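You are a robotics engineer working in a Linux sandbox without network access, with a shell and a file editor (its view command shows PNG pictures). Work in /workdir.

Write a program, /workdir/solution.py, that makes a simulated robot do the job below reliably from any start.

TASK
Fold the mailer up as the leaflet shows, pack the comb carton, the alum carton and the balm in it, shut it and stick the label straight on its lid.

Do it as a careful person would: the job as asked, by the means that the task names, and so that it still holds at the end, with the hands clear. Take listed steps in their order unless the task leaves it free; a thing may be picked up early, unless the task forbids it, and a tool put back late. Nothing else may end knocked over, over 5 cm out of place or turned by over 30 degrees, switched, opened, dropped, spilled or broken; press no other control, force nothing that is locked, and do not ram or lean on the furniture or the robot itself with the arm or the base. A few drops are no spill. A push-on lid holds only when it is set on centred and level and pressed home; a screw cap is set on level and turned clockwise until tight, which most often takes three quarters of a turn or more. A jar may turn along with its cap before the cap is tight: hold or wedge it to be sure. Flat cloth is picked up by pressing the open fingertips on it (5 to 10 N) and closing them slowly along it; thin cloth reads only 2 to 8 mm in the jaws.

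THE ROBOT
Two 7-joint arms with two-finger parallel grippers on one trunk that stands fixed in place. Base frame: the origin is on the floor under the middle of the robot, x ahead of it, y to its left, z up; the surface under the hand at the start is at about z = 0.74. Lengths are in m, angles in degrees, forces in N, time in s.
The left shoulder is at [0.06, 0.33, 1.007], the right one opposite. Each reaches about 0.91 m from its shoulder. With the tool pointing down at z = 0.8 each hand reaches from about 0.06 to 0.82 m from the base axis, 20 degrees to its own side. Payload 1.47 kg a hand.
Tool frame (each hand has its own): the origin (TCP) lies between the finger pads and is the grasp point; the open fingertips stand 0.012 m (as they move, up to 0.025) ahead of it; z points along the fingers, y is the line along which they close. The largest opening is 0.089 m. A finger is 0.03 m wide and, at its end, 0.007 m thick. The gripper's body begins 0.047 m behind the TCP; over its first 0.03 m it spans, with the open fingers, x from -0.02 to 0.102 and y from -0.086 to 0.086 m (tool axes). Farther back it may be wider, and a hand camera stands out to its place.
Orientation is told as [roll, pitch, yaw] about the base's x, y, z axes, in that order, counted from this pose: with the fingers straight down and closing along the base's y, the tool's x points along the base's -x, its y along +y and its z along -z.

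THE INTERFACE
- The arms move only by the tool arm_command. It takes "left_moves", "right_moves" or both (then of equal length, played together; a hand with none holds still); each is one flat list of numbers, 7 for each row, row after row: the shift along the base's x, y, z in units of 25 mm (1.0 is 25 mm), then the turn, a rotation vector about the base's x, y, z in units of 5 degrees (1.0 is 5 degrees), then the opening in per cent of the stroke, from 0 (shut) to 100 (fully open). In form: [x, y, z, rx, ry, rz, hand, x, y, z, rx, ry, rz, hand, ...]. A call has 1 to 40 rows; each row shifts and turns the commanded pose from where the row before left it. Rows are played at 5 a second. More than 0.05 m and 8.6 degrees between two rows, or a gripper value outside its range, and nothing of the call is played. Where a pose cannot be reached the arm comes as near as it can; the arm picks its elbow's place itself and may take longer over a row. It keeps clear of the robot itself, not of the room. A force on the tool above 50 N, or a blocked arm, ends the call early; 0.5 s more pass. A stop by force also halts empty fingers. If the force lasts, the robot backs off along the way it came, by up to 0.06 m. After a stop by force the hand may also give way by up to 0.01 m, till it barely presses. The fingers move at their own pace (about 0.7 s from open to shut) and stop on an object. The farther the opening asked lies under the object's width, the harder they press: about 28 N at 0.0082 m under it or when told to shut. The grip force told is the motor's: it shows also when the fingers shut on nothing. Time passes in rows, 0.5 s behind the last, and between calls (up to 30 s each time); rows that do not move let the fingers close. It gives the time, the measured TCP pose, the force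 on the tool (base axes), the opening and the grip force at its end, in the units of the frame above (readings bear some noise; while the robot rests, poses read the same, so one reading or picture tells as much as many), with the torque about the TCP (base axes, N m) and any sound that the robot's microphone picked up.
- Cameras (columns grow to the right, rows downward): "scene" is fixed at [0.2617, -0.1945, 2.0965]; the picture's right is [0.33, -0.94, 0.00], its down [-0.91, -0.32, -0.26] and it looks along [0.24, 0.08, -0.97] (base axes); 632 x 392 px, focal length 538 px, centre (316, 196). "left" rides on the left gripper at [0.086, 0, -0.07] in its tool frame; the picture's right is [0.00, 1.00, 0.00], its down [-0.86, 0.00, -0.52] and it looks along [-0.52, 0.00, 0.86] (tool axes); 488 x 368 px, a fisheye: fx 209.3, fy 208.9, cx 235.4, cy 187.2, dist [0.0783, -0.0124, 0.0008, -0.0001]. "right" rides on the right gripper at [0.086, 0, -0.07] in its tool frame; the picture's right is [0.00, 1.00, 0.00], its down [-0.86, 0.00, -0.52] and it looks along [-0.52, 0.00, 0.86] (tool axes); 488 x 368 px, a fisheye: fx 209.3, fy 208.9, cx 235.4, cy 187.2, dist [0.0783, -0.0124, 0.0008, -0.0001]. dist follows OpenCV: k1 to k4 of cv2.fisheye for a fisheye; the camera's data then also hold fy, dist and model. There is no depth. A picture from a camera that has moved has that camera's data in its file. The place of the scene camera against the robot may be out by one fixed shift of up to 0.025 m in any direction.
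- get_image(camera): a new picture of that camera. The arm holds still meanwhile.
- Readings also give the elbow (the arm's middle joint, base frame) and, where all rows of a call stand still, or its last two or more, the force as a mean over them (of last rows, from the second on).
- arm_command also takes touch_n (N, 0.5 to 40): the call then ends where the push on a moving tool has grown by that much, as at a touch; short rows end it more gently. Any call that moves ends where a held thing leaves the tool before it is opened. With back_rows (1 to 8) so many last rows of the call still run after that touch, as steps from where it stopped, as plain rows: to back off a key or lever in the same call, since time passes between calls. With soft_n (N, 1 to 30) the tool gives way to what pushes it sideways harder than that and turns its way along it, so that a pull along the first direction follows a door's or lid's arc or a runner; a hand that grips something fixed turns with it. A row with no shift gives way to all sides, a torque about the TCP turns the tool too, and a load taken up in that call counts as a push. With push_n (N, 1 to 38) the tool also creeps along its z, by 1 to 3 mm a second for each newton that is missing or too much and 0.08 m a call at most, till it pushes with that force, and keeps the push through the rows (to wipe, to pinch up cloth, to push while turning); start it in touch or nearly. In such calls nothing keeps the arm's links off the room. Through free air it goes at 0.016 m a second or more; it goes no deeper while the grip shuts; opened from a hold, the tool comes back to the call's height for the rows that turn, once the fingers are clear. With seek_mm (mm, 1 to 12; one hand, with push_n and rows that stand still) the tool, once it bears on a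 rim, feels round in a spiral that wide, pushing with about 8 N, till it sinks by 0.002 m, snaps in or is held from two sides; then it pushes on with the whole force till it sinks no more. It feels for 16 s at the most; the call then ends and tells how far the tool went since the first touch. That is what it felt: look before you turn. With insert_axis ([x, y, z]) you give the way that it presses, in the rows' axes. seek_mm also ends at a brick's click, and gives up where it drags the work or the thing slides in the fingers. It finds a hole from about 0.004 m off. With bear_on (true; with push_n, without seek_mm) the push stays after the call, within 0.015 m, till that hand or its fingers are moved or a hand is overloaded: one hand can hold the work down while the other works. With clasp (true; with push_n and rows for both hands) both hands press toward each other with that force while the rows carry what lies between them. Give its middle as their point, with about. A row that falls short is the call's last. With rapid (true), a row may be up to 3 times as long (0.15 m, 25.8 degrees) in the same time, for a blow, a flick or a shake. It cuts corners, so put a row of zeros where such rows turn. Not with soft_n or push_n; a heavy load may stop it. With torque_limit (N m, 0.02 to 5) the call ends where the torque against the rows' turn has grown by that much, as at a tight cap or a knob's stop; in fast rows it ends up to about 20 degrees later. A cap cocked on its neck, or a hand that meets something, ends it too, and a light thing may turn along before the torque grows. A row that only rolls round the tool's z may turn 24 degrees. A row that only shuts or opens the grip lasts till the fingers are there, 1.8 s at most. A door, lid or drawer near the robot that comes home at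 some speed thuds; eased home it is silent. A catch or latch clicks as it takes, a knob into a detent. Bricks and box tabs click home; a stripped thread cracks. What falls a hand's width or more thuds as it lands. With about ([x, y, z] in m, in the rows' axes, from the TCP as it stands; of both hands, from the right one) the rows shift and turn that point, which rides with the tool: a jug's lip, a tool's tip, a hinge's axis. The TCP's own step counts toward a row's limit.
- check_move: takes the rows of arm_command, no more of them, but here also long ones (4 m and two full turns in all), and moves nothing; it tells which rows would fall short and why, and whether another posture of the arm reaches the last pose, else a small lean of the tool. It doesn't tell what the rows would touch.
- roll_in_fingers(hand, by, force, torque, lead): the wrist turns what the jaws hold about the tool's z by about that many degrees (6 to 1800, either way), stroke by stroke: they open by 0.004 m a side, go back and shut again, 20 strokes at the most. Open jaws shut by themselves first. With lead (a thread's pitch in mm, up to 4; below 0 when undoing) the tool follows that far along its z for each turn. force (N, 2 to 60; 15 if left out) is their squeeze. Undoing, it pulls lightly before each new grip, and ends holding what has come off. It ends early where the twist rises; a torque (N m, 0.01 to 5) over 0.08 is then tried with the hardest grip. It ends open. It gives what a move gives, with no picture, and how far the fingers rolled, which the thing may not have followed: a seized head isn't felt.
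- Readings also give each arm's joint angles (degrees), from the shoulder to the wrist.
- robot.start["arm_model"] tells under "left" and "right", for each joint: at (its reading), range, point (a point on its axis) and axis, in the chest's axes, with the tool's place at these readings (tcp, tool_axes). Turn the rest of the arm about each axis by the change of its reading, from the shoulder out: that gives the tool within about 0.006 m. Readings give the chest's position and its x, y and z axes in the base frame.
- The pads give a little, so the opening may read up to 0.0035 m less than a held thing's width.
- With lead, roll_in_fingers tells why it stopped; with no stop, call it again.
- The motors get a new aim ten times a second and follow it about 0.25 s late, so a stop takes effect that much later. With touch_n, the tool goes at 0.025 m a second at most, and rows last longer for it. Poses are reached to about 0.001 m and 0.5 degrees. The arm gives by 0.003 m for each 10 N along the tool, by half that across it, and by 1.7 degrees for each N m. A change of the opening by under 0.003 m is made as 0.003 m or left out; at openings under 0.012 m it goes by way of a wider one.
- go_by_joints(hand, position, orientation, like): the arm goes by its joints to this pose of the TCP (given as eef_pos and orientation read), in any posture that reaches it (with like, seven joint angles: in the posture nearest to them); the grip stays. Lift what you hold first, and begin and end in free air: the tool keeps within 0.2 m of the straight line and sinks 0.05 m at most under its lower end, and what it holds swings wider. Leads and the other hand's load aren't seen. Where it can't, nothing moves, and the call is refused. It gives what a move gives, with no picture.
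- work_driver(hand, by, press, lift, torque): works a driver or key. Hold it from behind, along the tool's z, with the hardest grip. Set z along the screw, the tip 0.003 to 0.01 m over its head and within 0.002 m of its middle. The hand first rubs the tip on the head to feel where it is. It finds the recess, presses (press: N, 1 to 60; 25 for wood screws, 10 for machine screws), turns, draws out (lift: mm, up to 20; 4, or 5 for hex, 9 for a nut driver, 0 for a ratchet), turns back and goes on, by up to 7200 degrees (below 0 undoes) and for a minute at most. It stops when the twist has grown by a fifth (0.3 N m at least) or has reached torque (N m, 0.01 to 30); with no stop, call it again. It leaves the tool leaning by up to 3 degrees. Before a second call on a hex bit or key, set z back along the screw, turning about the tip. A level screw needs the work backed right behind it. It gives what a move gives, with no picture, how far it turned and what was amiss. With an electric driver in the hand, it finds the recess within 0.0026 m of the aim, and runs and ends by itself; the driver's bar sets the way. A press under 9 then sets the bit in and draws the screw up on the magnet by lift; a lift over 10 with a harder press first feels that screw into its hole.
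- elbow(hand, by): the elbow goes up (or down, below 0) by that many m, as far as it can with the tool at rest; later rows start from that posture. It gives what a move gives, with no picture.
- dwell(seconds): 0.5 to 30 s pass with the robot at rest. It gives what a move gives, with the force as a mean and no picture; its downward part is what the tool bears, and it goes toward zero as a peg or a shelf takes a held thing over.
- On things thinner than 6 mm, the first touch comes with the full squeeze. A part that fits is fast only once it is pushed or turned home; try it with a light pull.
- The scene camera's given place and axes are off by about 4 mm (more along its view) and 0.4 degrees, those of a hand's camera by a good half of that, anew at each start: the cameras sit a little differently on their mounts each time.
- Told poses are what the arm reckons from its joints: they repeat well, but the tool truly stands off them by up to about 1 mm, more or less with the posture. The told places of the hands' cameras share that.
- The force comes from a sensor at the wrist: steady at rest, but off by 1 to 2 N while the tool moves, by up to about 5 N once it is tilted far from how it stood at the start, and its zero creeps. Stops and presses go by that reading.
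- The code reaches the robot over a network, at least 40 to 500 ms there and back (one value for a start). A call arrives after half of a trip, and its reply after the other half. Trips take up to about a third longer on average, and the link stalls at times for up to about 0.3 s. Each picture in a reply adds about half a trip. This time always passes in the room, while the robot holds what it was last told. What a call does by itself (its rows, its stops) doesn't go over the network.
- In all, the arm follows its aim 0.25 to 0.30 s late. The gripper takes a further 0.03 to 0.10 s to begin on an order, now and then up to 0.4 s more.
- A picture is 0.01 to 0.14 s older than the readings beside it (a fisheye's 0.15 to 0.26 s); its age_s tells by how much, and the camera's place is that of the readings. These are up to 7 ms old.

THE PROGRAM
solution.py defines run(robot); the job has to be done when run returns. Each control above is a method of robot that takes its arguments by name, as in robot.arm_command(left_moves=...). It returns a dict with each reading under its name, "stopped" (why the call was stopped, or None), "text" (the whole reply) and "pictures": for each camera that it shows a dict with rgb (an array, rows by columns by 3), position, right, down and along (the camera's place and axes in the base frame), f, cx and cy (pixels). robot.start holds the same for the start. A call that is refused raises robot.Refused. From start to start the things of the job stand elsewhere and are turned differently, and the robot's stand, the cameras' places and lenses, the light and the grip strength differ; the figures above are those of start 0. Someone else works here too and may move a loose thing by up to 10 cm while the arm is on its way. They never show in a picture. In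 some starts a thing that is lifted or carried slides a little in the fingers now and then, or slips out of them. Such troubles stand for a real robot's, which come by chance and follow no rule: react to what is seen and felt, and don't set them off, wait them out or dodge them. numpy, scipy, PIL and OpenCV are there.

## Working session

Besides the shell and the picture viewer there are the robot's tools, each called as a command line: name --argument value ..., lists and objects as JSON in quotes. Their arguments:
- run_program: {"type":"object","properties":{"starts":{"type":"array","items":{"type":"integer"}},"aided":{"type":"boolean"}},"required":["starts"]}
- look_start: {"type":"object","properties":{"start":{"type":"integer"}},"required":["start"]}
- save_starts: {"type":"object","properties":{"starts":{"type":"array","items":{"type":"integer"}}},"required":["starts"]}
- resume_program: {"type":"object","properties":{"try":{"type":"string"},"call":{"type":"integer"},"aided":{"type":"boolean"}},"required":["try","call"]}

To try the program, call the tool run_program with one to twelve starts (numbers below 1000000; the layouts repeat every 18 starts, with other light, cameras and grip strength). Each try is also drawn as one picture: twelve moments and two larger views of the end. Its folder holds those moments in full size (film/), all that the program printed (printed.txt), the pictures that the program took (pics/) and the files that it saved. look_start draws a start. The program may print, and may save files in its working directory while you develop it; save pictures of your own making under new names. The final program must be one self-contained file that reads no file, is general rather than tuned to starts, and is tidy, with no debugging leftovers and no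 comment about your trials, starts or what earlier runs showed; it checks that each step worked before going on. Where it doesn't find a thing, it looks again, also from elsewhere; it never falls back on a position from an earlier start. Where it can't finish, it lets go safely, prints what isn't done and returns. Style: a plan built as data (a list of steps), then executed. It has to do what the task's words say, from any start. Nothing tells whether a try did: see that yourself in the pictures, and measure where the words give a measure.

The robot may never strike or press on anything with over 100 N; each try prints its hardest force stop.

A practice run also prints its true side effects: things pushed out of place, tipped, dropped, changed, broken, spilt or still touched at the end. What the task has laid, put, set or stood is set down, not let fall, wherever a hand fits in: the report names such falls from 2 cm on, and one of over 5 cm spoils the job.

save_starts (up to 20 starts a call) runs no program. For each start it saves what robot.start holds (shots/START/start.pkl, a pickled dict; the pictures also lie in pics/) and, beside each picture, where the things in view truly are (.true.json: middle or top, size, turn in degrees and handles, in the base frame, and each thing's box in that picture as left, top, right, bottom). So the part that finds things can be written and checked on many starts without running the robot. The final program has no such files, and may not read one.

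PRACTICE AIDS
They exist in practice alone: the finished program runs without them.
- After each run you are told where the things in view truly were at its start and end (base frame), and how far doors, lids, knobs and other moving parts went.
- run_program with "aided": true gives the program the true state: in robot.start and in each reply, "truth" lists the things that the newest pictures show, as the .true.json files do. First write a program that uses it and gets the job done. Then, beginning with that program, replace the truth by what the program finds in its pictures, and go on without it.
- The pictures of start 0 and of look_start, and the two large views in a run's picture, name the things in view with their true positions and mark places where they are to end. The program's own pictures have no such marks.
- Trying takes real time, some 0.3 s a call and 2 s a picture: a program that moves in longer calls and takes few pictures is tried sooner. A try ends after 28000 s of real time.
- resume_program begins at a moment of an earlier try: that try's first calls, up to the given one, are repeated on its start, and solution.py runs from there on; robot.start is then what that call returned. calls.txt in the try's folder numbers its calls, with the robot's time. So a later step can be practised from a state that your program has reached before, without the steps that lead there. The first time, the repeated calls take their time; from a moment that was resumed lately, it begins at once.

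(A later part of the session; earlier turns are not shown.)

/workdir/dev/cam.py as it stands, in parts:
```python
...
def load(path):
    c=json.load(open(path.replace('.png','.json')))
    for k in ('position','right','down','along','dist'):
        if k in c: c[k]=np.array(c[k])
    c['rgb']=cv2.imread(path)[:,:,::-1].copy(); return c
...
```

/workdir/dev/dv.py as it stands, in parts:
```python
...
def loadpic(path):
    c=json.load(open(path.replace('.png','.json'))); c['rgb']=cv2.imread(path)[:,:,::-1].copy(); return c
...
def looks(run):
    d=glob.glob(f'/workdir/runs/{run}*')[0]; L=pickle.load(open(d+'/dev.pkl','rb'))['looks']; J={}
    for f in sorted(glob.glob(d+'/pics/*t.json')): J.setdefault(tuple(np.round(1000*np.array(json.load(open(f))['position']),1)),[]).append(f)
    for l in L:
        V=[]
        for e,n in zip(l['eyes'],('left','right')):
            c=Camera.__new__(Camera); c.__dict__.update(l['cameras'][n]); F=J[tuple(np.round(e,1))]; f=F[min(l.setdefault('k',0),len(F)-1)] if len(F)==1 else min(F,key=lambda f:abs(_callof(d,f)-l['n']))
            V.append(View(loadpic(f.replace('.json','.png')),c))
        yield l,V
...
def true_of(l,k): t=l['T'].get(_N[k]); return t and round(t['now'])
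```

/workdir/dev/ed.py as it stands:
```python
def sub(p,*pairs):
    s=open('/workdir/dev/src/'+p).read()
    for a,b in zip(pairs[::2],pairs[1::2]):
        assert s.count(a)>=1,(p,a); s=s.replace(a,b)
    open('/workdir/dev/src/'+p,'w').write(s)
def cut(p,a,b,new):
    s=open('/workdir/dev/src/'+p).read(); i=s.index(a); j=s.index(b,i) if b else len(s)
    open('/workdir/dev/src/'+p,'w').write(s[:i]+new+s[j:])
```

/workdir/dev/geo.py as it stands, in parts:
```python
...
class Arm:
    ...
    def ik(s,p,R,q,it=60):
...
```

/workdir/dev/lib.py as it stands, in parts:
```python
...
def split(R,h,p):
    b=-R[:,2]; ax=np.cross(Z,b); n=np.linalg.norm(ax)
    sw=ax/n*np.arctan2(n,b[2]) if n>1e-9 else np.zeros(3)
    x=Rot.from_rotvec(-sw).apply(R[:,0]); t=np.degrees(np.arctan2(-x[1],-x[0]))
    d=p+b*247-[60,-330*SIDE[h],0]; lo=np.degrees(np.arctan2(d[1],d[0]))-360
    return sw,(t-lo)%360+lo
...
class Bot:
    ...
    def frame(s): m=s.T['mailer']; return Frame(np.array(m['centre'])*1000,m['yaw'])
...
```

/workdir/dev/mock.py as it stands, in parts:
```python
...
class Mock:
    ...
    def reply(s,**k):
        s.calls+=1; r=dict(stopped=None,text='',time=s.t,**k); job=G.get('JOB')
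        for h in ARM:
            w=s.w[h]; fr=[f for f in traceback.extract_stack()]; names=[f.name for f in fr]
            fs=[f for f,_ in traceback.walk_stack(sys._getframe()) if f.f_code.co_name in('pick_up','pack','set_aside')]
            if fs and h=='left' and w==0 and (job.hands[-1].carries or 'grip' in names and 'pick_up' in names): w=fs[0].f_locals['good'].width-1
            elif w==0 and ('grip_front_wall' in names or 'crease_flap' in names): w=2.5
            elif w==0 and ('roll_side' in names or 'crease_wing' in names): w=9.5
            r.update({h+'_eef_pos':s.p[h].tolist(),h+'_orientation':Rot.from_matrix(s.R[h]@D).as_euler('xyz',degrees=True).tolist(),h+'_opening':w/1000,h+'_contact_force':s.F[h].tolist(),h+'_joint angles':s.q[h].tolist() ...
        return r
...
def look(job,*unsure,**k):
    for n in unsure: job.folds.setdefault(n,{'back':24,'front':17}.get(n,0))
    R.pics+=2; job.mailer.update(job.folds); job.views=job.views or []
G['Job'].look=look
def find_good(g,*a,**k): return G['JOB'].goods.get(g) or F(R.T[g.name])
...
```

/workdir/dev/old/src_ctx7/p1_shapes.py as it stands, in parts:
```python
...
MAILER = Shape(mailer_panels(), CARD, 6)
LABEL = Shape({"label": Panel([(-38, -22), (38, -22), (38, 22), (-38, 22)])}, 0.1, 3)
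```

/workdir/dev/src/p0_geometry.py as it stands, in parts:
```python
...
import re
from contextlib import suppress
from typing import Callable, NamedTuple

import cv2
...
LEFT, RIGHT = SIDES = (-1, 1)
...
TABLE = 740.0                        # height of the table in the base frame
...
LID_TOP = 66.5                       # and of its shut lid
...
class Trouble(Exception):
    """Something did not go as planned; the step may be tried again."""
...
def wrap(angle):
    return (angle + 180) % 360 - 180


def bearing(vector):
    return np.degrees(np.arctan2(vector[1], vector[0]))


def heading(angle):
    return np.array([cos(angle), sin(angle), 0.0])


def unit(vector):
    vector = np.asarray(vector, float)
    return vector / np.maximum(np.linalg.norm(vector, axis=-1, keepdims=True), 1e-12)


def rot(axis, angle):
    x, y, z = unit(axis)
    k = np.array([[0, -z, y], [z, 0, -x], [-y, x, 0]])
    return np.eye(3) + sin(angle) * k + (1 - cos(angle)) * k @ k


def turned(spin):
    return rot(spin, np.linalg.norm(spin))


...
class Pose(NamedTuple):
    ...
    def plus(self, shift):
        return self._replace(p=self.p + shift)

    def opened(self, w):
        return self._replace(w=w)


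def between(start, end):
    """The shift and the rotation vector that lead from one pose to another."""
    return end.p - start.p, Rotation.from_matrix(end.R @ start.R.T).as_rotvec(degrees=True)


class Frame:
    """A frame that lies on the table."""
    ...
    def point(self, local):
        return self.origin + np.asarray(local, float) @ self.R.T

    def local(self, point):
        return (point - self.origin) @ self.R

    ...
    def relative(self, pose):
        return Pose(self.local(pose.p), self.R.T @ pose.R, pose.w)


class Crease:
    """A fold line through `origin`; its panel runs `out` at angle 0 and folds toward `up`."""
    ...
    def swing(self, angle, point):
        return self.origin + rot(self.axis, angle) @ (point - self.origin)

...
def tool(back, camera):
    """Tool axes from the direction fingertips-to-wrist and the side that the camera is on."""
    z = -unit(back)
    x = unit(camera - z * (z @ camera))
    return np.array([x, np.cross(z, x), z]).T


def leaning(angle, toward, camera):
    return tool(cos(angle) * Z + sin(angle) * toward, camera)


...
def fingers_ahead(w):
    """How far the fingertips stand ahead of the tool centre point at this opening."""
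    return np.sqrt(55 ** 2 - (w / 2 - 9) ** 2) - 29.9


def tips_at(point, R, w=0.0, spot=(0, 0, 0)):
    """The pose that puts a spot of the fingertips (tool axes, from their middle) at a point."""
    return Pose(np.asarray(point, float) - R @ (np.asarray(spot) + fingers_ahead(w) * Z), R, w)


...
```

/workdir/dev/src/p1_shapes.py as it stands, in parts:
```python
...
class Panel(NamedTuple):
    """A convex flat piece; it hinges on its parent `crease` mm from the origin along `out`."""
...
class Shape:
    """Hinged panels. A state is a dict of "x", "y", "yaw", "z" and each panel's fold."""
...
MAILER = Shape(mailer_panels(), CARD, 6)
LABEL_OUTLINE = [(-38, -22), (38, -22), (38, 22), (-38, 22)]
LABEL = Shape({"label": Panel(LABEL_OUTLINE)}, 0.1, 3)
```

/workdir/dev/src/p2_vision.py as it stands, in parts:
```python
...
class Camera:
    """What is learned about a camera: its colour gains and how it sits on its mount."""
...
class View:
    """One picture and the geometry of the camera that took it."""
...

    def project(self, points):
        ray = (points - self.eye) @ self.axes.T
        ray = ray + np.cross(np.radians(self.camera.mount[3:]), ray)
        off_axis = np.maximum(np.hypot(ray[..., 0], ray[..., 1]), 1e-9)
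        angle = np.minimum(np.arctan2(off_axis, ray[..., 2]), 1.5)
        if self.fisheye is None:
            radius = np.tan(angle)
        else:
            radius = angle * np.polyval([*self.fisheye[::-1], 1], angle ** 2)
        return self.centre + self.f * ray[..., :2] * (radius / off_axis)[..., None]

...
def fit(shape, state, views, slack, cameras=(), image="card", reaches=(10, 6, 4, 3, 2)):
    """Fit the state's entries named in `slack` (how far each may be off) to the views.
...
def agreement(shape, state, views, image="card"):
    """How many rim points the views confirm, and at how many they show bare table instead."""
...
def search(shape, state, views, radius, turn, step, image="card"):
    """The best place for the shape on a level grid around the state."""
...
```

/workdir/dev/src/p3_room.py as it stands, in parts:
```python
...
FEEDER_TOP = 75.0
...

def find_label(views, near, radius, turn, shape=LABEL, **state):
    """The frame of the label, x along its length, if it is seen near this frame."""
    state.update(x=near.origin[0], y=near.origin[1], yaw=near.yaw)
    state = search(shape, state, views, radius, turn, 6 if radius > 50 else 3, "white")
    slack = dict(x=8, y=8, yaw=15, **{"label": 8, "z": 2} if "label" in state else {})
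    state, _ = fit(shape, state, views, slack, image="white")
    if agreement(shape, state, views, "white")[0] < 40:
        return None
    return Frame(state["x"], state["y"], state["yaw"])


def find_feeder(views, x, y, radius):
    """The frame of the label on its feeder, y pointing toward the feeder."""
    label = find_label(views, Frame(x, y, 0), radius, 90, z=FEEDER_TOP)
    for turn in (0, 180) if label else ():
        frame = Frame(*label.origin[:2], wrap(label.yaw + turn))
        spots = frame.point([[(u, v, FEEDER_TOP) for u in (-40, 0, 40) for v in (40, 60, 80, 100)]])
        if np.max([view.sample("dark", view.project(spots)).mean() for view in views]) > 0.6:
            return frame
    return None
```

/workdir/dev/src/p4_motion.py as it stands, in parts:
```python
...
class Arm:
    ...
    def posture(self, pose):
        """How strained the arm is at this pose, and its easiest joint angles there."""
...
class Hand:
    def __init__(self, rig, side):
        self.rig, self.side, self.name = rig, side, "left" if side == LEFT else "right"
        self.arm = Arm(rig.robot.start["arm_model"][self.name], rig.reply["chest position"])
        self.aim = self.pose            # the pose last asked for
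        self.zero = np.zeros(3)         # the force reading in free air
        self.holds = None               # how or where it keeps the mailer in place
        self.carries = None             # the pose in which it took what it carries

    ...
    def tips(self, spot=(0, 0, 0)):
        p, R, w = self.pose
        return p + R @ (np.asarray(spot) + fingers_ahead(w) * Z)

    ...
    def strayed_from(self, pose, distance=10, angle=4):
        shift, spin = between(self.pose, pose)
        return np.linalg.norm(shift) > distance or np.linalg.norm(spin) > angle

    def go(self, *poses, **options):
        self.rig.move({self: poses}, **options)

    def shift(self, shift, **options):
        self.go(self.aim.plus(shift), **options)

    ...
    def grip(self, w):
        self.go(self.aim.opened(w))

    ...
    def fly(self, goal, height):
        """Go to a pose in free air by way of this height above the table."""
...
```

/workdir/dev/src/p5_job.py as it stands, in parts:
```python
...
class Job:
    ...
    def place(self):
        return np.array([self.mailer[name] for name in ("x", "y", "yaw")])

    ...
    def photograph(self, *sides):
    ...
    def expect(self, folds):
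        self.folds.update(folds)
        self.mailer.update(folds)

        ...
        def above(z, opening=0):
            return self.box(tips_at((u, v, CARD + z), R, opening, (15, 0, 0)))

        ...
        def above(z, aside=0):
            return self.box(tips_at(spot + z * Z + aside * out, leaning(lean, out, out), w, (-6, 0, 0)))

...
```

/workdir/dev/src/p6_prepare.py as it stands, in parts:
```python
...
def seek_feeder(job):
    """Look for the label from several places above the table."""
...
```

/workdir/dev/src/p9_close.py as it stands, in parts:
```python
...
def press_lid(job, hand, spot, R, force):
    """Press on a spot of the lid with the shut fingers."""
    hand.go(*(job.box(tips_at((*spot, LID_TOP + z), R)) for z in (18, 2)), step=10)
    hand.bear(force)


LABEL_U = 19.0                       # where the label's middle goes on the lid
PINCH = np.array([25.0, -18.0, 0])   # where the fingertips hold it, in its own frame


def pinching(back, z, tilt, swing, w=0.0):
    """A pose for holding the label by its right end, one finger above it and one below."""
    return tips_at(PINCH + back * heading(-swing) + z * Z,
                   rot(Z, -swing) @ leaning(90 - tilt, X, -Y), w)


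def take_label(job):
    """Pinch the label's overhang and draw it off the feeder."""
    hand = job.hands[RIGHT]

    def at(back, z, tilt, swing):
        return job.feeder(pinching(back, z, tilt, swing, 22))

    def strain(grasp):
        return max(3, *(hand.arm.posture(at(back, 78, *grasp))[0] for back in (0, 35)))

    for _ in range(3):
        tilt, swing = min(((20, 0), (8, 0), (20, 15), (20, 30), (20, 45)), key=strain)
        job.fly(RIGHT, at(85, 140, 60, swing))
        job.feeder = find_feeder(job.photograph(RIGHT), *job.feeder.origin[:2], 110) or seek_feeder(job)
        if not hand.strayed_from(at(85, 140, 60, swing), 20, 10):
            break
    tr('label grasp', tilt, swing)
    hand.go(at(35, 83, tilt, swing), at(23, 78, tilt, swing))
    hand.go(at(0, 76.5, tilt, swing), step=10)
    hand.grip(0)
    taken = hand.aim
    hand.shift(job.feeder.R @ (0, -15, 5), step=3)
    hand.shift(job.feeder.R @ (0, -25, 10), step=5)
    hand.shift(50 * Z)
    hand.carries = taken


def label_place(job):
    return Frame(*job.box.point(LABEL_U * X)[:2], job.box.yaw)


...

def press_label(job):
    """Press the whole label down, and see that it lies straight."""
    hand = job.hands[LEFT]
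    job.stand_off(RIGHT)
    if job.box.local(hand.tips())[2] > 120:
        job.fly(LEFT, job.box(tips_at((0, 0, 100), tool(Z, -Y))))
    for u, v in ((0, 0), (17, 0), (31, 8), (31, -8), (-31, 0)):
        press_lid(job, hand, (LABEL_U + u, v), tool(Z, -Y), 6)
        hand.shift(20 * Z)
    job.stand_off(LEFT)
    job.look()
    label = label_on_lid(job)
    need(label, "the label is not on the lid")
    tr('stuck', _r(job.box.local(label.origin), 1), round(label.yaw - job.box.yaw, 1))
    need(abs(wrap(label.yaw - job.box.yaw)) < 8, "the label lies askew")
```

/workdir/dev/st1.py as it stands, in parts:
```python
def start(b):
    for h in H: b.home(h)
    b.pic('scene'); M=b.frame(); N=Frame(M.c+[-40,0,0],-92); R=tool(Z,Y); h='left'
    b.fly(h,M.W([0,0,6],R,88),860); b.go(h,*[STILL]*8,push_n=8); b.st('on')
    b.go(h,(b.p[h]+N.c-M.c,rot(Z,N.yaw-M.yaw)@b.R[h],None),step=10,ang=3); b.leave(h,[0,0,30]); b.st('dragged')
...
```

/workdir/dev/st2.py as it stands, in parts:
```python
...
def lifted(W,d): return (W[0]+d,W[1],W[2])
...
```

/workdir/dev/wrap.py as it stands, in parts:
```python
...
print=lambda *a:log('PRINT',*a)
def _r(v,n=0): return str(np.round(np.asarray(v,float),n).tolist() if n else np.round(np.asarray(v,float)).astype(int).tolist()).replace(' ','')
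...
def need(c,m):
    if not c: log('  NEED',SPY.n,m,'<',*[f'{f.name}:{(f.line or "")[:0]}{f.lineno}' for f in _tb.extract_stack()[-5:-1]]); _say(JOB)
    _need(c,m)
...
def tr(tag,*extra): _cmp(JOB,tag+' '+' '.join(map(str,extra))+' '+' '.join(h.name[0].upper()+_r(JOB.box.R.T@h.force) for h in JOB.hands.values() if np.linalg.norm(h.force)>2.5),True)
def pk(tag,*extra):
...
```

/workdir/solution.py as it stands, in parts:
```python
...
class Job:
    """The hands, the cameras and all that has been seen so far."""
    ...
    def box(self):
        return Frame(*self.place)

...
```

```bash
cd /workdir/dev; cat > s/e.py <<'E'
from ed import *
sub('p0_geometry.py','from contextlib import suppress\n','from contextlib import suppress\nfrom copy import copy\n')
sub('p2_vision.py','''    def project(self, points):''','''    def swung(self, crease, angle):
        """The same picture, had the world and the camera been turned about a crease."""
        view = copy(self)
        view.told_eye, view.axes = crease.swing(angle, self.told_eye), self.axes @ rot(crease.axis, angle).T
        return view

    def project(self, points):''')
cut('p3_room.py','def find_label','def find_feeder','''def find_label(views, near, radius, turn, z):
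    """The frame of a level label, x along its length, if it is seen near this frame."""
    state = dict(x=near.origin[0], y=near.origin[1], yaw=near.yaw, z=z)
    state = search(LABEL, state, views, radius, turn, 6 if radius > 50 else 3, "white")
    state, _ = fit(LABEL, state, views, dict(x=8, y=8, yaw=15), image="white")
    if agreement(LABEL, state, views, "white")[0] < 40:
        return None
    return Frame(state["x"], state["y"], state["yaw"])


''')
sub('p1_shapes.py','''LABEL_OUTLINE = [(-38, -22), (38, -22), (38, 22), (-38, 22)]
LABEL = Shape({"label": Panel(LABEL_OUTLINE)}, 0.1, 3)''','''LABEL = Shape({"label": Panel([(-38, -22), (38, -22), (38, 22), (-38, 22)])}, 0.1, 3)''')
E
PYTHONPATH=. python s/e.py; cat > s/t.py <<'E'
from dv import *
import re,os
I=[]
for d in sorted(glob.glob('/workdir/runs/06[23]*')):
    log=open(d+'/log.txt').read(); m=re.search(r'(\d+) held (\S+) (\S+)',log)
    if not m: continue
    n=int(m[1]); swing=int(re.findall(r'label grasp (\d+) (\d+)',log)[-1][1])
    D=pickle.load(open(d+'/dev.pkl','rb')); D['looks']=[l for l in D['looks'] if l['n']==n]; pickle.dump(D,open('/tmp/one.pkl','wb'))
    l=D['looks'][0]; J={}
    V=[]
    for e,nm in zip(l['eyes'],('left','right')):
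        c=Camera.__new__(Camera); c.__dict__.update(l['cameras'][nm])
        F=[f for f in glob.glob(d+f'/pics/*{nm}.json') if np.abs(1000*np.array(json.load(open(f))['position'])-e).max()<0.06]
        V.append(View(loadpic(F[-1].replace('.json','.png')),c))
    b=l['mailer']; box=Frame(b['x'],b['y'],b['yaw']); above=Frame(*box.point(LABEL_U*X)[:2],box.yaw)
    pose=above(pinching(0,LID_TOP+60,25,swing)); tips=pose.p+pose.R[:,2]*fingers_ahead(0)
    t=l['T']['label']; o=[]
    for droop in (25,28,31):
        cr=Crease(tips,pose.R[:,2]*[1,1,0]); v=V[0].swung(cr,droop)
        t0=time.time(); h=find_label([v],above,24,50,LID_TOP+60)
        R=rot(cr.axis,droop); nrm=R.T@Z; x=heading(t['yaw']); x[2]=-(x@nrm)/nrm[2]; x=R@x; c=cr.swing(droop,np.array(t['centre'])*1000)
        o.append(h and f"d{droop} e{np.round(above.local(h.origin)-above.local(c),1)} {wrap(h.yaw-bearing(x)):.1f} n{agreement(LABEL,dict(x=h.origin[0],y=h.origin[1],yaw=h.yaw,z=LID_TOP+60),[v],'white')[0]}")
    print(d[-11:],swing,'true',np.round(above.local(c)[:2]),round(wrap(bearing(x)-above.yaw),1),t['tilt'],*o,round(time.time()-t0,1))
E
./py s/t.py
```

```text
062_start18 30 true [ 3. -2.] -2.0 29 d25 e[  -1.3   -2.2 -120.9] 1.6 n77 d28 e[  -0.9   -1.2 -122.3] 0.6 n79 d31 e[  -1.1   -0.6 -123.7] 0.3 n79 0.2
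062_start26 0 true [ 2. -0.] -0.0 11 d25 e[  -1.6    3.4 -134. ] -9.3 n53 d28 e[  -2.8    4.4 -135.2] -10.8 n55 d31 e[  -3.7    5.2 -136.5] -11.9 n60 0.2
062_start27 0 true [ 2. -0.] 0.4 30 d25 e[  -1.5   -0.9 -123.6] 2.0 n80 d28 e[-1.700e+00 -1.000e-01 -1.248e+02] 0.4 n66 d31 e[  -2.2    0.3 -126. ] -0.2 n66 0.1
062_start33 30 true [-2. -0.] -0.6 29 d25 e[  -0.6   -0.3 -123.4] 1.9 n82 d28 e[  -1.     0.8 -125.1] -0.3 n80 d31 e[  -1.2    1.5 -126.8] 0.0 n55 0.2
063_start18 30 true [14. 12.] -32.3 30 d25 e[  -0.6   -1.2 -124. ] 3.9 n68 d28 e[  -0.9    0.2 -125.3] 0.4 n70 d31 e[  -1.9    2.1 -126.6] -0.9 n67 0.2
063_start22 0 true [2. 0.] 0.0 30 d25 e[  -0.4    1.4 -123.6] 1.6 n81 d28 e[  -0.6    2.2 -124.8] -0.1 n66 d31 e[  -1.     2.8 -126. ] -1.0 n67 0.2
063_start25 0 true [0. 0.] 0.3 30 d25 e[  -0.8    1.9 -124.1] 1.9 n81 d28 e[  -0.9    2.6 -125.4] 0.4 n67 d31 e[  -1.4    3.3 -126.6] -1.0 n66 0.2
063_start26 0 true [ 1. -0.] -0.5 30 d25 e[   0.     0.5 -124.1] 1.8 n81 d28 e[  -0.2    1.2 -125.3] 0.3 n66 d31 e[  -0.7    1.7 -126.6] -0.8 n67 0.2
063_start28 0 true [2. 1.] -0.2 30 d25 e[  -0.7    0.4 -124.5] 1.3 n82 d28 e[  -0.9    1.  -125.7] 0.0 n66 d31 e[  -1.3    1.7 -127. ] -1.1 n67 0.1
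063_start30 0 true [-0.  1.] -0.6 30 d25 e[  -0.8    0.2 -124.3] 1.5 n81 d28 e[  -1.1    1.1 -125.6] 0.0 n66 d31 e[  -1.6    1.9 -126.9] -0.9 n67 0.2
063_start31 0 true [-1. -3.] 0.7 30 d25 e[  -0.6    2.4 -126. ] 1.5 n81 d28 e[  -0.8    3.1 -127.3] 0.1 n66 d31 e[  -1.4    3.5 -128.7] -0.4 n66 0.2
```

```bash
cd /workdir/dev; cat > s/e.py <<'E'
from ed import *
cut('p9_close.py','LABEL_U = 19.0','def press_label','''LABEL_U = 19.0                       # where the label's middle goes on the lid
PINCH = np.array([25.0, -18.0, 0])   # where the fingertips hold it, in its own frame
HOVER = LID_TOP + 60                 # the height at which they carry it


def pinching(back, z, tilt, swing):
    """A pose for taking the label by its right end, one finger above it and one below."""
    return tips_at(PINCH + back * heading(-swing) + z * Z,
                   rot(Z, -swing) @ leaning(90 - tilt, X, -Y), 22)


def label_place(job):
    return Frame(*job.box.point(LABEL_U * X)[:2], job.box.yaw)


def label_on_lid(job):
    """The label's frame, if the latest pictures show it lying on the lid."""
    return find_label(job.views, label_place(job), 36, 45, LID_TOP)


def take_label(job):
    """Pinch the label's overhang, draw it off the feeder and bring it over the lid."""
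    hand, feeder = job.hands[RIGHT], job.feeder

    def strain(grasp):
        return max(1.3, *(hand.arm.posture(feeder(pinching(back, 78, *grasp)))[0] for back in (0, 35)))

    grasp = min(((20, 0), (8, 0), (4, -5), (20, 15), (20, 30), (20, 45)), key=strain)
    tr('label grasp', *grasp)
    over_lid = label_place(job)(pinching(0, HOVER, 25, grasp[1]))
    beside = tips_at(feeder.point(PINCH + (35, -40, HOVER)), over_lid.R, over_lid.w)
    job.fly(RIGHT, over_lid)
    hand.go(beside, feeder(pinching(35, 83, *grasp)), feeder(pinching(23, 78, *grasp)))
    hand.go(feeder(pinching(0, 76.5, *grasp)), step=10)
    hand.grip(0)
    job.lifted.add("label")
    hand.shift(feeder.R @ (0, -15, 5), step=3)
    hand.shift(feeder.R @ (0, -25, 10), step=5)
    hand.carries = over_lid.opened(0)
    hand.go(beside.opened(0), hand.carries, step=25, turn=5)


def align_label(job):
    """Turn and shift the held label until it hangs squarely over its place."""
    hand = job.hands[RIGHT]
    job.fly(LEFT, job.box(tips_at((-30, -20, 190), leaning(30, -X, -Y))))
    for _ in range(4):
        job.look()
        level = job.views[0].swung(Crease(hand.tips(), hand.aim.R[:, 2] * (1, 1, 0)), 28)
        held = find_label([level], label_place(job), 24, 50, hand.tips()[2] - TABLE)
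        need(held, "the label is not seen in the fingers")
        tr('held', _r(label_place(job).local(held.origin), 1), round(held.yaw - job.box.yaw, 1))
        pk('held')
        aligned = label_place(job)(held.relative(hand.aim))
        settled = not hand.strayed_from(aligned, 6, 4)
        hand.go(aligned, step=10, turn=4)
        if settled:
            return
    raise Trouble("the label keeps sliding in the fingers")


def lay_label(job):
    """Lay the label's far end on the lid, press it there and let go."""
    hand, presser, R = job.hands[RIGHT], job.hands[LEFT], leaning(11, -X, -Y)
    if "label" in job.lifted and label_on_lid(job):
        return
    x, y, _ = job.feeder.origin
    job.fly(RIGHT, tips_at((np.clip(x, 380, 560), y + 70, TABLE + 190), tool(Z, -Y)))
    feeder = find_feeder(job.photograph(RIGHT), x, y, 110)
    if feeder or not hand.carries:
        job.feeder = feeder or seek_feeder(job)
        take_label(job)
    else:
        job.fly(RIGHT, hand.carries)
    align_label(job)
    presser.go(job.box(tips_at((-48, 0, 90), R)))
    press_lid(job, presser, (-48, 0), R, 8)
    aligned, ahead, hand.carries = hand.aim, unit(hand.aim.R[:, 2] * (1, 1, 0)), None
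    hand.go(*[aligned.plus(8 * ahead - 22 * Z)] * 2, step=10)
    pk('over')
    hand.go(*(aligned.plus(lead * ahead - drop * Z) for lead, drop in ((8, 28), (3.5, 38), (0.5, 48.5))),
            step=3)
    presser.shift(20 * Z)
    press_lid(job, presser, (-2, 0), R, 6)
    pk('pressed')
    hand.go(*[hand.aim.plus(2 * Z).opened(6)] * 3)
    hand.shift(2 * Z - 30 * ahead, step=3)
    hand.shift(job.box.R @ (60, 0, 50))
    presser.shift(20 * Z)


''')
sub('p4_motion.py','# the pose in which it took what it carries','# while it carries a thing: the pose to take that back to')
sub('p3_room.py','radius, 90, z=FEEDER_TOP)','radius, 90, FEEDER_TOP)')
s=open('/workdir/dev/mock.py').read()
s=s.replace("r=dict(stopped=None,text='',time=s.t,**k); job=G.get('JOB')","r=dict(stopped=None,text='',time=s.t,**k); job=G.get('JOB'); r['heard']='click' if any(f.name=='seat_tab' for f in traceback.extract_stack()) else None")
s=s.replace("G['Job'].look=look","G['Job'].look=look; G['View'].swung=lambda v,*a:v")
s=s.replace("R.pics+=2; job.mailer.update(job.folds);","R.pics+=2; job.mailer.update(job.folds); job.mailer.setdefault('lid',0);")
open('/workdir/dev/mock.py','w').write(s)
E
PYTHONPATH=. python s/e.py; python - <<'E'
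import numpy as np
f=lambda w:np.sqrt(55**2-(w/2-9)**2)-29.9
print(f(0),f(22))
E
cat mock_extra.py
```

```text
24.358639865002147 25.063624334645183
import glob
_Room=G['Room']
def _room(*a):
    for d in sorted(glob.glob('/workdir/runs/0[6-9]*'),reverse=True):
        if int(d.split('start')[-1])%18==n and os.path.exists(d+'/dev.pkl'):
            S=pickle.load(open(d+'/dev.pkl','rb'))['states']
            if len(S)>1:
                r=S[max(S)][1]['room']; return G['_new'](_Room,{**{k:v.astype(float)*(2 if v.dtype==np.int8 else 1) for k,v in r.items()},'grid':G['Grid'](550,0,450,750,4)})
    return _Room(*a)
G['Room']=_room
```

```bash
cd /workdir/dev; cat >> mock_extra.py <<'E'
if os.environ.get('STEPS'): G['PLAN'][:]=[G['PLAN'][int(i)] for i in os.environ['STEPS'].split(',')]
if os.environ.get('PLACE'):
    def _bring(job,st): job.mailer.update(zip(('x','y','yaw'),map(float,os.environ['PLACE'].split(','))))
    G['PLAN'][:]=[s._replace(action=_bring) if s.action is G['bring_to'] else s for s in G['PLAN']]
if os.environ.get('SHUT'):
    G['PLAN'].insert(2,G['Step']('x',lambda job:job.expect({'back':90,'front':90,'lid':91,'flap':88,**{(k,s):90 for k in('front ear','back ear','wing','outer','top','inner') for s in(-1,1)}})))
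_t=G['take_label']; G['tr']=lambda *a:a[0]=='label grasp' and G['log'](*a)
E
./mk tries=1; (STEPS=0,7,22,23 SHUT=1 python mock.py 0 1 2 3 4 5 6 7 8 > /tmp/m1.txt 2>&1 &  STEPS=0,7,22,23 SHUT=1 python mock.py 9 10 11 12 13 14 15 16 17 > /tmp/m2.txt 2>&1; wait); cat /tmp/m1.txt /tmp/m2.txt | sed -e 's/calls.*label grasp/grasp/' -e 's/; wall.*//' | cut -c1-330
```

```text
#0 grasp 20 30 ; END 118 t 47 max err 
      lay_label/take_label/play r IK j6=98
#1 grasp 20 0 ; END 116 t 48 max err 
      lay_label/take_label/play r feeder=0
#2 grasp 20 0 ; END 101 t 40 max err 
      lay_label/take_label/play r feeder=0
#3 grasp 4 -5 ; END 119 t 55 max err 
      lay_label/take_label/play r feeder=3
#4 grasp 20 0 ; END 134 t 53 max err 
#5 grasp 20 0 ; END 134 t 63 max err 
      lay_label/play l IK j7=24
#6 grasp 20 0 ; END 101 t 41 max err 
      lay_label/take_label/play r feeder=0
#7 grasp 20 0 ; END 101 t 42 max err 
#8 grasp 20 0 ; END 101 t 38 max err 
#9 grasp 20 0 ; END 103 t 40 max err 
      lay_label/take_label/play r feeder=0
#10 grasp 20 0 ; END 86 t 38 max err 
      lay_label/take_label/play r feeder=0
#11 grasp 20 0 ; END 116 t 44 max err 
      lay_label/take_label/play r feeder=0, press_label/press_lid/play l IK j7=4, press_label/play l IK j7=4
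#12 grasp 20 0 ; END 103 t 42 max err 
      lay_label/take_label/play r feeder=0
#13 grasp 20 0 ; END 118 t 46 max err 
      lay_label/take_label/play r feeder=0
#14 grasp 20 15 ; END 116 t 47 max err 
#15 grasp 20 30 ; END 103 t 42 max err 
      lay_label/take_label/play r IK j6=123
#16 grasp 20 0 ; END 86 t 38 max err 
      lay_label/play l IK j7=44, lay_label/press_lid/play l IK j7=40
#17 grasp 20 0 ; END 101 t 39 max err 
      lay_label/take_label/play r feeder=0
```

```bash
cd /workdir/dev; cat > s/t.py <<'E'
from dv import *
import geo
S=pickle.load(open('/workdir/shots/3/start.pkl','rb')); A=Arm(S['arm_model']['right'],S['chest position']); GA=geo.Arm('right')
for F,B in ((Frame(636,-384,-57),Frame(487,-9,-94)),(Frame(572,-361,-52),Frame(470,-19,-94))):
  for grasp in ((20,30),(20,45),(30,15)):
    over=B(pinching(0,HOVER,25,grasp[1])); beside=tips_at(F.point(PINCH+(35,-40,HOVER)),over.R,22)
    print(grasp)
    for p in (over,beside,F(pinching(35,83,*grasp)),F(pinching(0,77,*grasp))):
        c,q=A.posture(p); print('  ',round(c,1),np.round(q).astype(int).tolist())
    q=A.posture(over)[1]; P=[over,beside,F(pinching(35,83,*grasp)),F(pinching(0,77,*grasp))]
    for a,b in zip(P,P[1:]):
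        sh,sp=between(a,b)
        for t in np.linspace(0,1,9)[1:]: q,e=GA.ik((a.p+t*sh)/1000,turned(t*sp)@a.R,q)
        print('     ->',np.round(q).astype(int).tolist(),round(e*1000))
E
./py s/t.py | cut -c1-600
```

```text
(20, 30)
   1.4 [16, 25, -1, 153, -43, -64, -88]
   1.0 [-38, 32, 2, 106, 70, 73, 135]
   1.1 [-35, 75, 2, 39, 52, 112, 142]
   1.1 [-32, 67, 2, 54, 52, 105, 137]
     -> [-35, 64, -10, 65, -105, -84, -39] 0
     -> [-31, 93, -28, 16, -93, -93, -33] 98
     -> [-28, 94, -27, 16, -93, -93, -32] 87
(20, 45)
   1.4 [31, 23, -1, 159, -11, -67, -90]
   1.1 [-37, 23, 3, 119, 84, 61, 132]
   1.0 [-37, 54, 2, 77, 58, 93, 134]
   1.0 [-34, 52, 2, 82, 60, 89, 133]
     -> [-30, 51, -16, 94, -91, -75, -51] 0
     -> [-33, 93, -22, 18, -94, -93, -29] 52
     -> [-30, 94, -21, 18, -94, -93, -28] 41
(30, 15)
   1.3 [15, 4, 4, 145, 110, 49, 122]
   1.0 [-38, 42, 2, 89, 59, 86, 137]
   23.6 [-36, 82, 33, 23, 14, 113, 146]
   6.2 [-34, 83, 34, 23, 14, 114, 147]
     -> [-23, 44, -20, 88, 70, 95, 133] 0
     -> [-40, 81, 44, 30, 4, 111, 148] 25
     -> [-35, 84, 42, 23, 6, 114, 149] 5
(20, 30)
   1.4 [15, 23, -2, 157, -43, -65, -90]
   1.0 [-40, 23, 2, 119, 70, 73, 130]
   1.0 [-34, 60, 1, 65, 47, 108, 130]
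   1.0 [-32, 56, 1, 74, 48, 103, 128]
     -> [-35, 52, -12, 91, -106, -82, -53] 0
     -> [-26, 86, -29, 33, -98, -93, -47] 116
     -> [-24, 87, -26, 33, -100, -93, -46] 108
(20, 45)
   1.4 [31, 22, -1, 163, -10, -69, -91]
   1.1 [-39, 15, 3, 132, 85, 62, 128]
   0.9 [-38, 47, 1, 89, 54, 94, 127]
   0.9 [-34, 45, 1, 94, 57, 90, 126]
     -> [-29, 43, -19, 113, -90, -76, -62] 0
     -> [-32, 88, -14, 30, -107, -93, -38] 79
     -> [-32, 90, 0, 26, -120, -93, -34] 46
(30, 15)
   1.3 [14, 1, 4, 149, 110, 50, 121]
   0.9 [-40, 32, 1, 104, 59, 84, 131]
   1.0 [-29, 69, 1, 43, 36, 116, 131]
   0.9 [-26, 59, 1, 61, 36, 108, 127]
     -> [-20, 34, -22, 104, 67, 93, 127] 0
     -> [-22, 70, -16, 42, 49, 120, 127] 0
     -> [-16, 61, -19, 60, 50, 114, 121] 0
```

```bash
cd /workdir/dev; cat > s/e.py <<'E'
from ed import *
sub('p9_close.py','''    job.fly(RIGHT, over_lid)
    hand.go(beside, feeder(''','''    job.fly(RIGHT, beside)
    hand.go(feeder(''','leaning(30, -X, -Y)','leaning(30, -X, FRONTWARD)','leaning(11, -X, -Y)','leaning(11, -X, FRONTWARD)','tool(Z, -Y))))\n    for','tool(Z, FRONTWARD))))\n    for','(LABEL_U + u, v), tool(Z, -Y), 6','(LABEL_U + u, v), tool(Z, FRONTWARD), 6',
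'''which they carry it
''','''which they carry it
FRONTWARD = heading(-68)             # where the camera of the hand that presses it is
''')
E
PYTHONPATH=. python s/e.py; ./mk tries=1; (STEPS=0,7,22,23 SHUT=1 python mock.py 0 3 5 4 > /tmp/m1.txt 2>&1 &  STEPS=0,7,22,23 SHUT=1 python mock.py 11 14 15 16 > /tmp/m2.txt 2>&1; wait); cat /tmp/m1.txt /tmp/m2.txt | sed -e 's/calls.*label grasp/grasp/' -e 's/; wall.*//' | cut -c1-330
for p in 510,110,-96 500,-10,-96 400,130,-94 390,-10,-94; do echo $p; done | xargs -P2 -I{} sh -c 'PLACE={} STEPS=0,7,8,9,10,11,12,13,14,15,16,17,18,19,20,21,22,23 python mock.py 10 2>&1 | sed -e "s/calls.*label grasp/{} grasp/" -e "s/; wall.*//" | cut -c1-900'
```

```text
#0 grasp 20 30 ; END 118 t 45 max err 
#3 grasp 4 -5 ; END 119 t 54 max err 
      lay_label/take_label/play r feeder=3
#5 grasp 20 0 ; END 134 t 60 max err 
      lay_label/take_label/play r feeder=0
#4 grasp 20 0 ; END 134 t 51 max err 
      lay_label/take_label/play r feeder=0
#11 grasp 20 0 ; END 116 t 42 max err 
      lay_label/take_label/play r feeder=0
#14 grasp 20 15 ; END 116 t 44 max err 
#15 grasp 20 30 ; END 103 t 39 max err 
#16 grasp 20 0 ; END 86 t 36 max err 
      lay_label/take_label/play r feeder=0
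#10 500,-10,-96 grasp 20 0 ; END 336 t 208 max err 
      fold_back_ear/sweep_ear/play r table=22, sweep_ear/trace/play r table=22, let_go/withdraw/play l hits front=3, fold_back_ear/sweep_ear/play l table=22, sweep_ear/trace/play l table=22, roll_side/raise_side/play r feeder=0, stand_back_wall/trace/play r leaflet=50, lay_label/take_label/play r feeder=0
#10 510,110,-96 grasp 20 0 ; END 335 t 201 max err 
      fold_back_ear/sweep_ear/play r table=22, sweep_ear/trace/play r table=22, let_go/withdraw/play l hits front=3, fold_back_ear/sweep_ear/play l leaflet=0, fold_back_ear/sweep_ear/play l table=22, sweep_ear/trace/play l table=22, fly/fly/play r leaflet=150, stand_back_wall/trace/play r leaflet=150, pack/play l IK j7=47, lay_label/take_label/play r feeder=0
#10 390,-10,-94 grasp 20 0 ; END 336 t 208 max err 
      fold_back_ear/sweep_ear/play r feeder=7, fold_back_ear/sweep_ear/play r table=22, sweep_ear/trace/play r table=22, sweep_ear/trace/play r feeder=5, let_go/withdraw/play l hits front=3, fold_back_ear/sweep_ear/play l table=22, sweep_ear/trace/play l table=22, lay_label/take_label/play r feeder=0
#10 400,130,-94 grasp 20 0 ; END 335 t 195 max err 
      fold_back_ear/sweep_ear/play r table=22, sweep_ear/trace/play r table=22, let_go/withdraw/play l hits front=3, fold_back_ear/sweep_ear/play l table=22, sweep_ear/trace/play l table=22, pack/pick_up/play l IK j7=8, lay_label/take_label/play r feeder=0
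```

```bash
cd /workdir/dev; cat > s/relook.py <<'E'
from dv import *
only={a.split('@')[0]:[int(x) for x in a.split('@')[1].split(',')] if '@' in a else None for a in sys.argv[1:]}
for run,ns in only.items():
    worst=np.zeros(3); t0=time.time(); k=0
    for l,V in looks(run):
        if ns and l['n'] not in ns or not ns and not l['args'] and not os.environ.get('ALL') if (os:=__import__('os')) else 0: continue
        job=Job.__new__(Job); job.mailer=dict(l['mailer']); job.folds=dict(l['folds']); job.photograph=lambda:V; k+=1
        try: job.look(*l['args'])
        except Trouble: print(run,l['n'],'TROUBLE',l['args']); continue
        m=l['T'].get('mailer'); e=job.mailer
        d=np.abs([e['x']-m['centre'][0]*1000,e['y']-m['centre'][1]*1000,wrap(e['yaw']-m['yaw'])]) if m else np.zeros(3); worst=np.maximum(worst,d)
        o=[f"{a}:{true_of(l,a)}/{e[a]:.0f}(was {l['after'].get(a,0):.0f})" for a in l['args'] if ns or true_of(l,a) is not None and abs(true_of(l,a)-e[a])>(5 if a in('back','front','lid') else 14)]
        if o or ns or d.max()>3.5: print(run,l['n'],np.round(d,1),agreement(MAILER,e,V),*o)
    print(run,k,'worst',np.round(worst,1),round(time.time()-t0))
E
./py s/relook.py 063_start19@513 063_start29@602 063_start23@646,695 063_start34@736,786 063_start26@457,465,532 2>&1 | cut -c1-200
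```

```text
063_start19 513 [1.6 1.  0.1] (179, np.int64(0)) back:None/90(was 70)
063_start19 1 worst [1.6 1.  0.1] 8
063_start29 602 [0.5 0.4 0.6] (154, np.int64(1)) flap:63/65(was -3)
063_start29 1 worst [0.5 0.4 0.6] 7
063_start23 646 TROUBLE ()
063_start23 695 [0.5 0.2 0.3] (53, np.int64(4))
063_start23 2 worst [0.5 0.2 0.3] 13
063_start34 736 [0.2 3.4 0.2] (134, np.int64(0)) lid:36/76(was 78)
063_start34 786 [0.8 2.5 0.1] (195, np.int64(0)) lid:51/46(was 48)
063_start34 2 worst [0.8 3.4 0.2] 11
063_start26 457 [1.  0.2 0.2] (149, np.int64(0)) ('outer', -1):None/51(was 51)
063_start26 465 [0.6 0.3 0.2] (304, np.int64(0)) ('outer', -1):51/50(was 51)
063_start26 532 [0.7 0.2 0. ] (148, np.int64(0)) ('outer', -1):90/90(was 90)
063_start26 3 worst [1.  0.3 0.2] 9
```

```bash
cd /workdir/dev && ./mk tries=3 && wc -l ../solution.py src/*.py && cat src/pz_plan.py
```

```text
  1941 ../solution.py
   180 src/p0_geometry.py
   110 src/p1_shapes.py
   178 src/p2_vision.py
   121 src/p3_room.py
   214 src/p4_motion.py
   156 src/p5_job.py
   177 src/p6_prepare.py
   272 src/p7_fold.py
   127 src/p8_pack.py
   212 src/p9_close.py
    81 src/pz_plan.py
  3769 total
# ---------------------------------------------------------------- the plan

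class Step(NamedTuple):
    aim: str
    action: Callable
    arguments: tuple = ()
    panels: tuple = ()    # those whose fold has to be looked at anew if the step fails


PLAN = [
    Step("find the mailer, the goods and the label", survey),
    Step("lay the mailer square to the robot", bring_to, (FOR_BACK_WALL,)),
    Step("start the back wall's crease", start_back_wall, (), ("back",)),
    Step("fold the back wall up", fold_back_wall, (), ("back",)),
    Step("make room for the front wall", bring_to, (FOR_FRONT_WALL,)),
    Step("start the front wall's crease", start_front_wall, (), ("back", "front")),
    Step("fold the front wall up", fold_front_wall, (), ("front",)),
    Step("make room for the sides", bring_to, (FOR_THE_REST,)),
    Step("turn the right back ear in", fold_back_ear, (RIGHT,), (("back ear", RIGHT),)),
    Step("turn the right front ear in", fold_front_ear, (RIGHT,), (("front ear", RIGHT),)),
    Step("turn the left back ear in", fold_back_ear, (LEFT,), (("back ear", LEFT),)),
    Step("turn the left front ear in", fold_front_ear, (LEFT,), (("front ear", LEFT),)),
    Step("roll and lock the left side", roll_side, (LEFT,), (("outer", LEFT),)),
    Step("roll and lock the right side", roll_side, (RIGHT,), (("outer", RIGHT),)),
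    Step("stand the back wall upright", stand_back_wall, (), ("back",)),
    Step("pack the comb carton", pack, (COMB,)),
    Step("pack the alum carton", pack, (ALUM,)),
    Step("pack the balm", pack, (BALM,)),
    Step("crease the tuck flap", crease_flap, (), ("flap",)),
    Step("turn the left wing in", crease_wing, (LEFT,)),
    Step("turn the right wing in", crease_wing, (RIGHT,)),
    Step("shut the lid", shut_lid, (), ("lid", "flap")),
    Step("lay the label on the lid", lay_label),
    Step("press the label down", press_label),
]
ATTEMPTS = 4


def put_back(job):
    """Set a good that is still in the fingers down where it was taken."""
    hand = job.hands[LEFT]
    if hand.carries and hand.pose.w > 10:
        job.fly(LEFT, hand.carries.plus(40 * Z))
        set_down(hand, hand.carries)
    hand.carries = None


def get_clear(job, panels):
    """Let go of everything, lift both hands and look, as far as all that can be done."""
    with suppress(Trouble):
        put_back(job)
    for hand in job.hands.values():
        with suppress(Trouble):
            if not hand.holds and hand.tips()[2] < TABLE + 200:
                hand.withdraw(60)
    if job.mailer:
        for side in SIDES:
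            with suppress(Trouble):
                job.stand_off(side)
        with suppress(Trouble):
            job.look(*panels)


def carry_out(job, step):
    for _ in range(ATTEMPTS):
        try:
            step.action(job, *step.arguments)
            return True
        except Trouble as trouble:
            print(f"Trying to {step.aim}: {trouble}.")
            get_clear(job, step.panels)
    return False


def run(robot):
    job = Job(robot)
    for index, step in enumerate(PLAN):
        if not carry_out(job, step):
            print("Not done: " + "; ".join(left.aim for left in PLAN[index:]) + ".")
            return
    print("The mailer is folded, packed, shut and labelled.")
```

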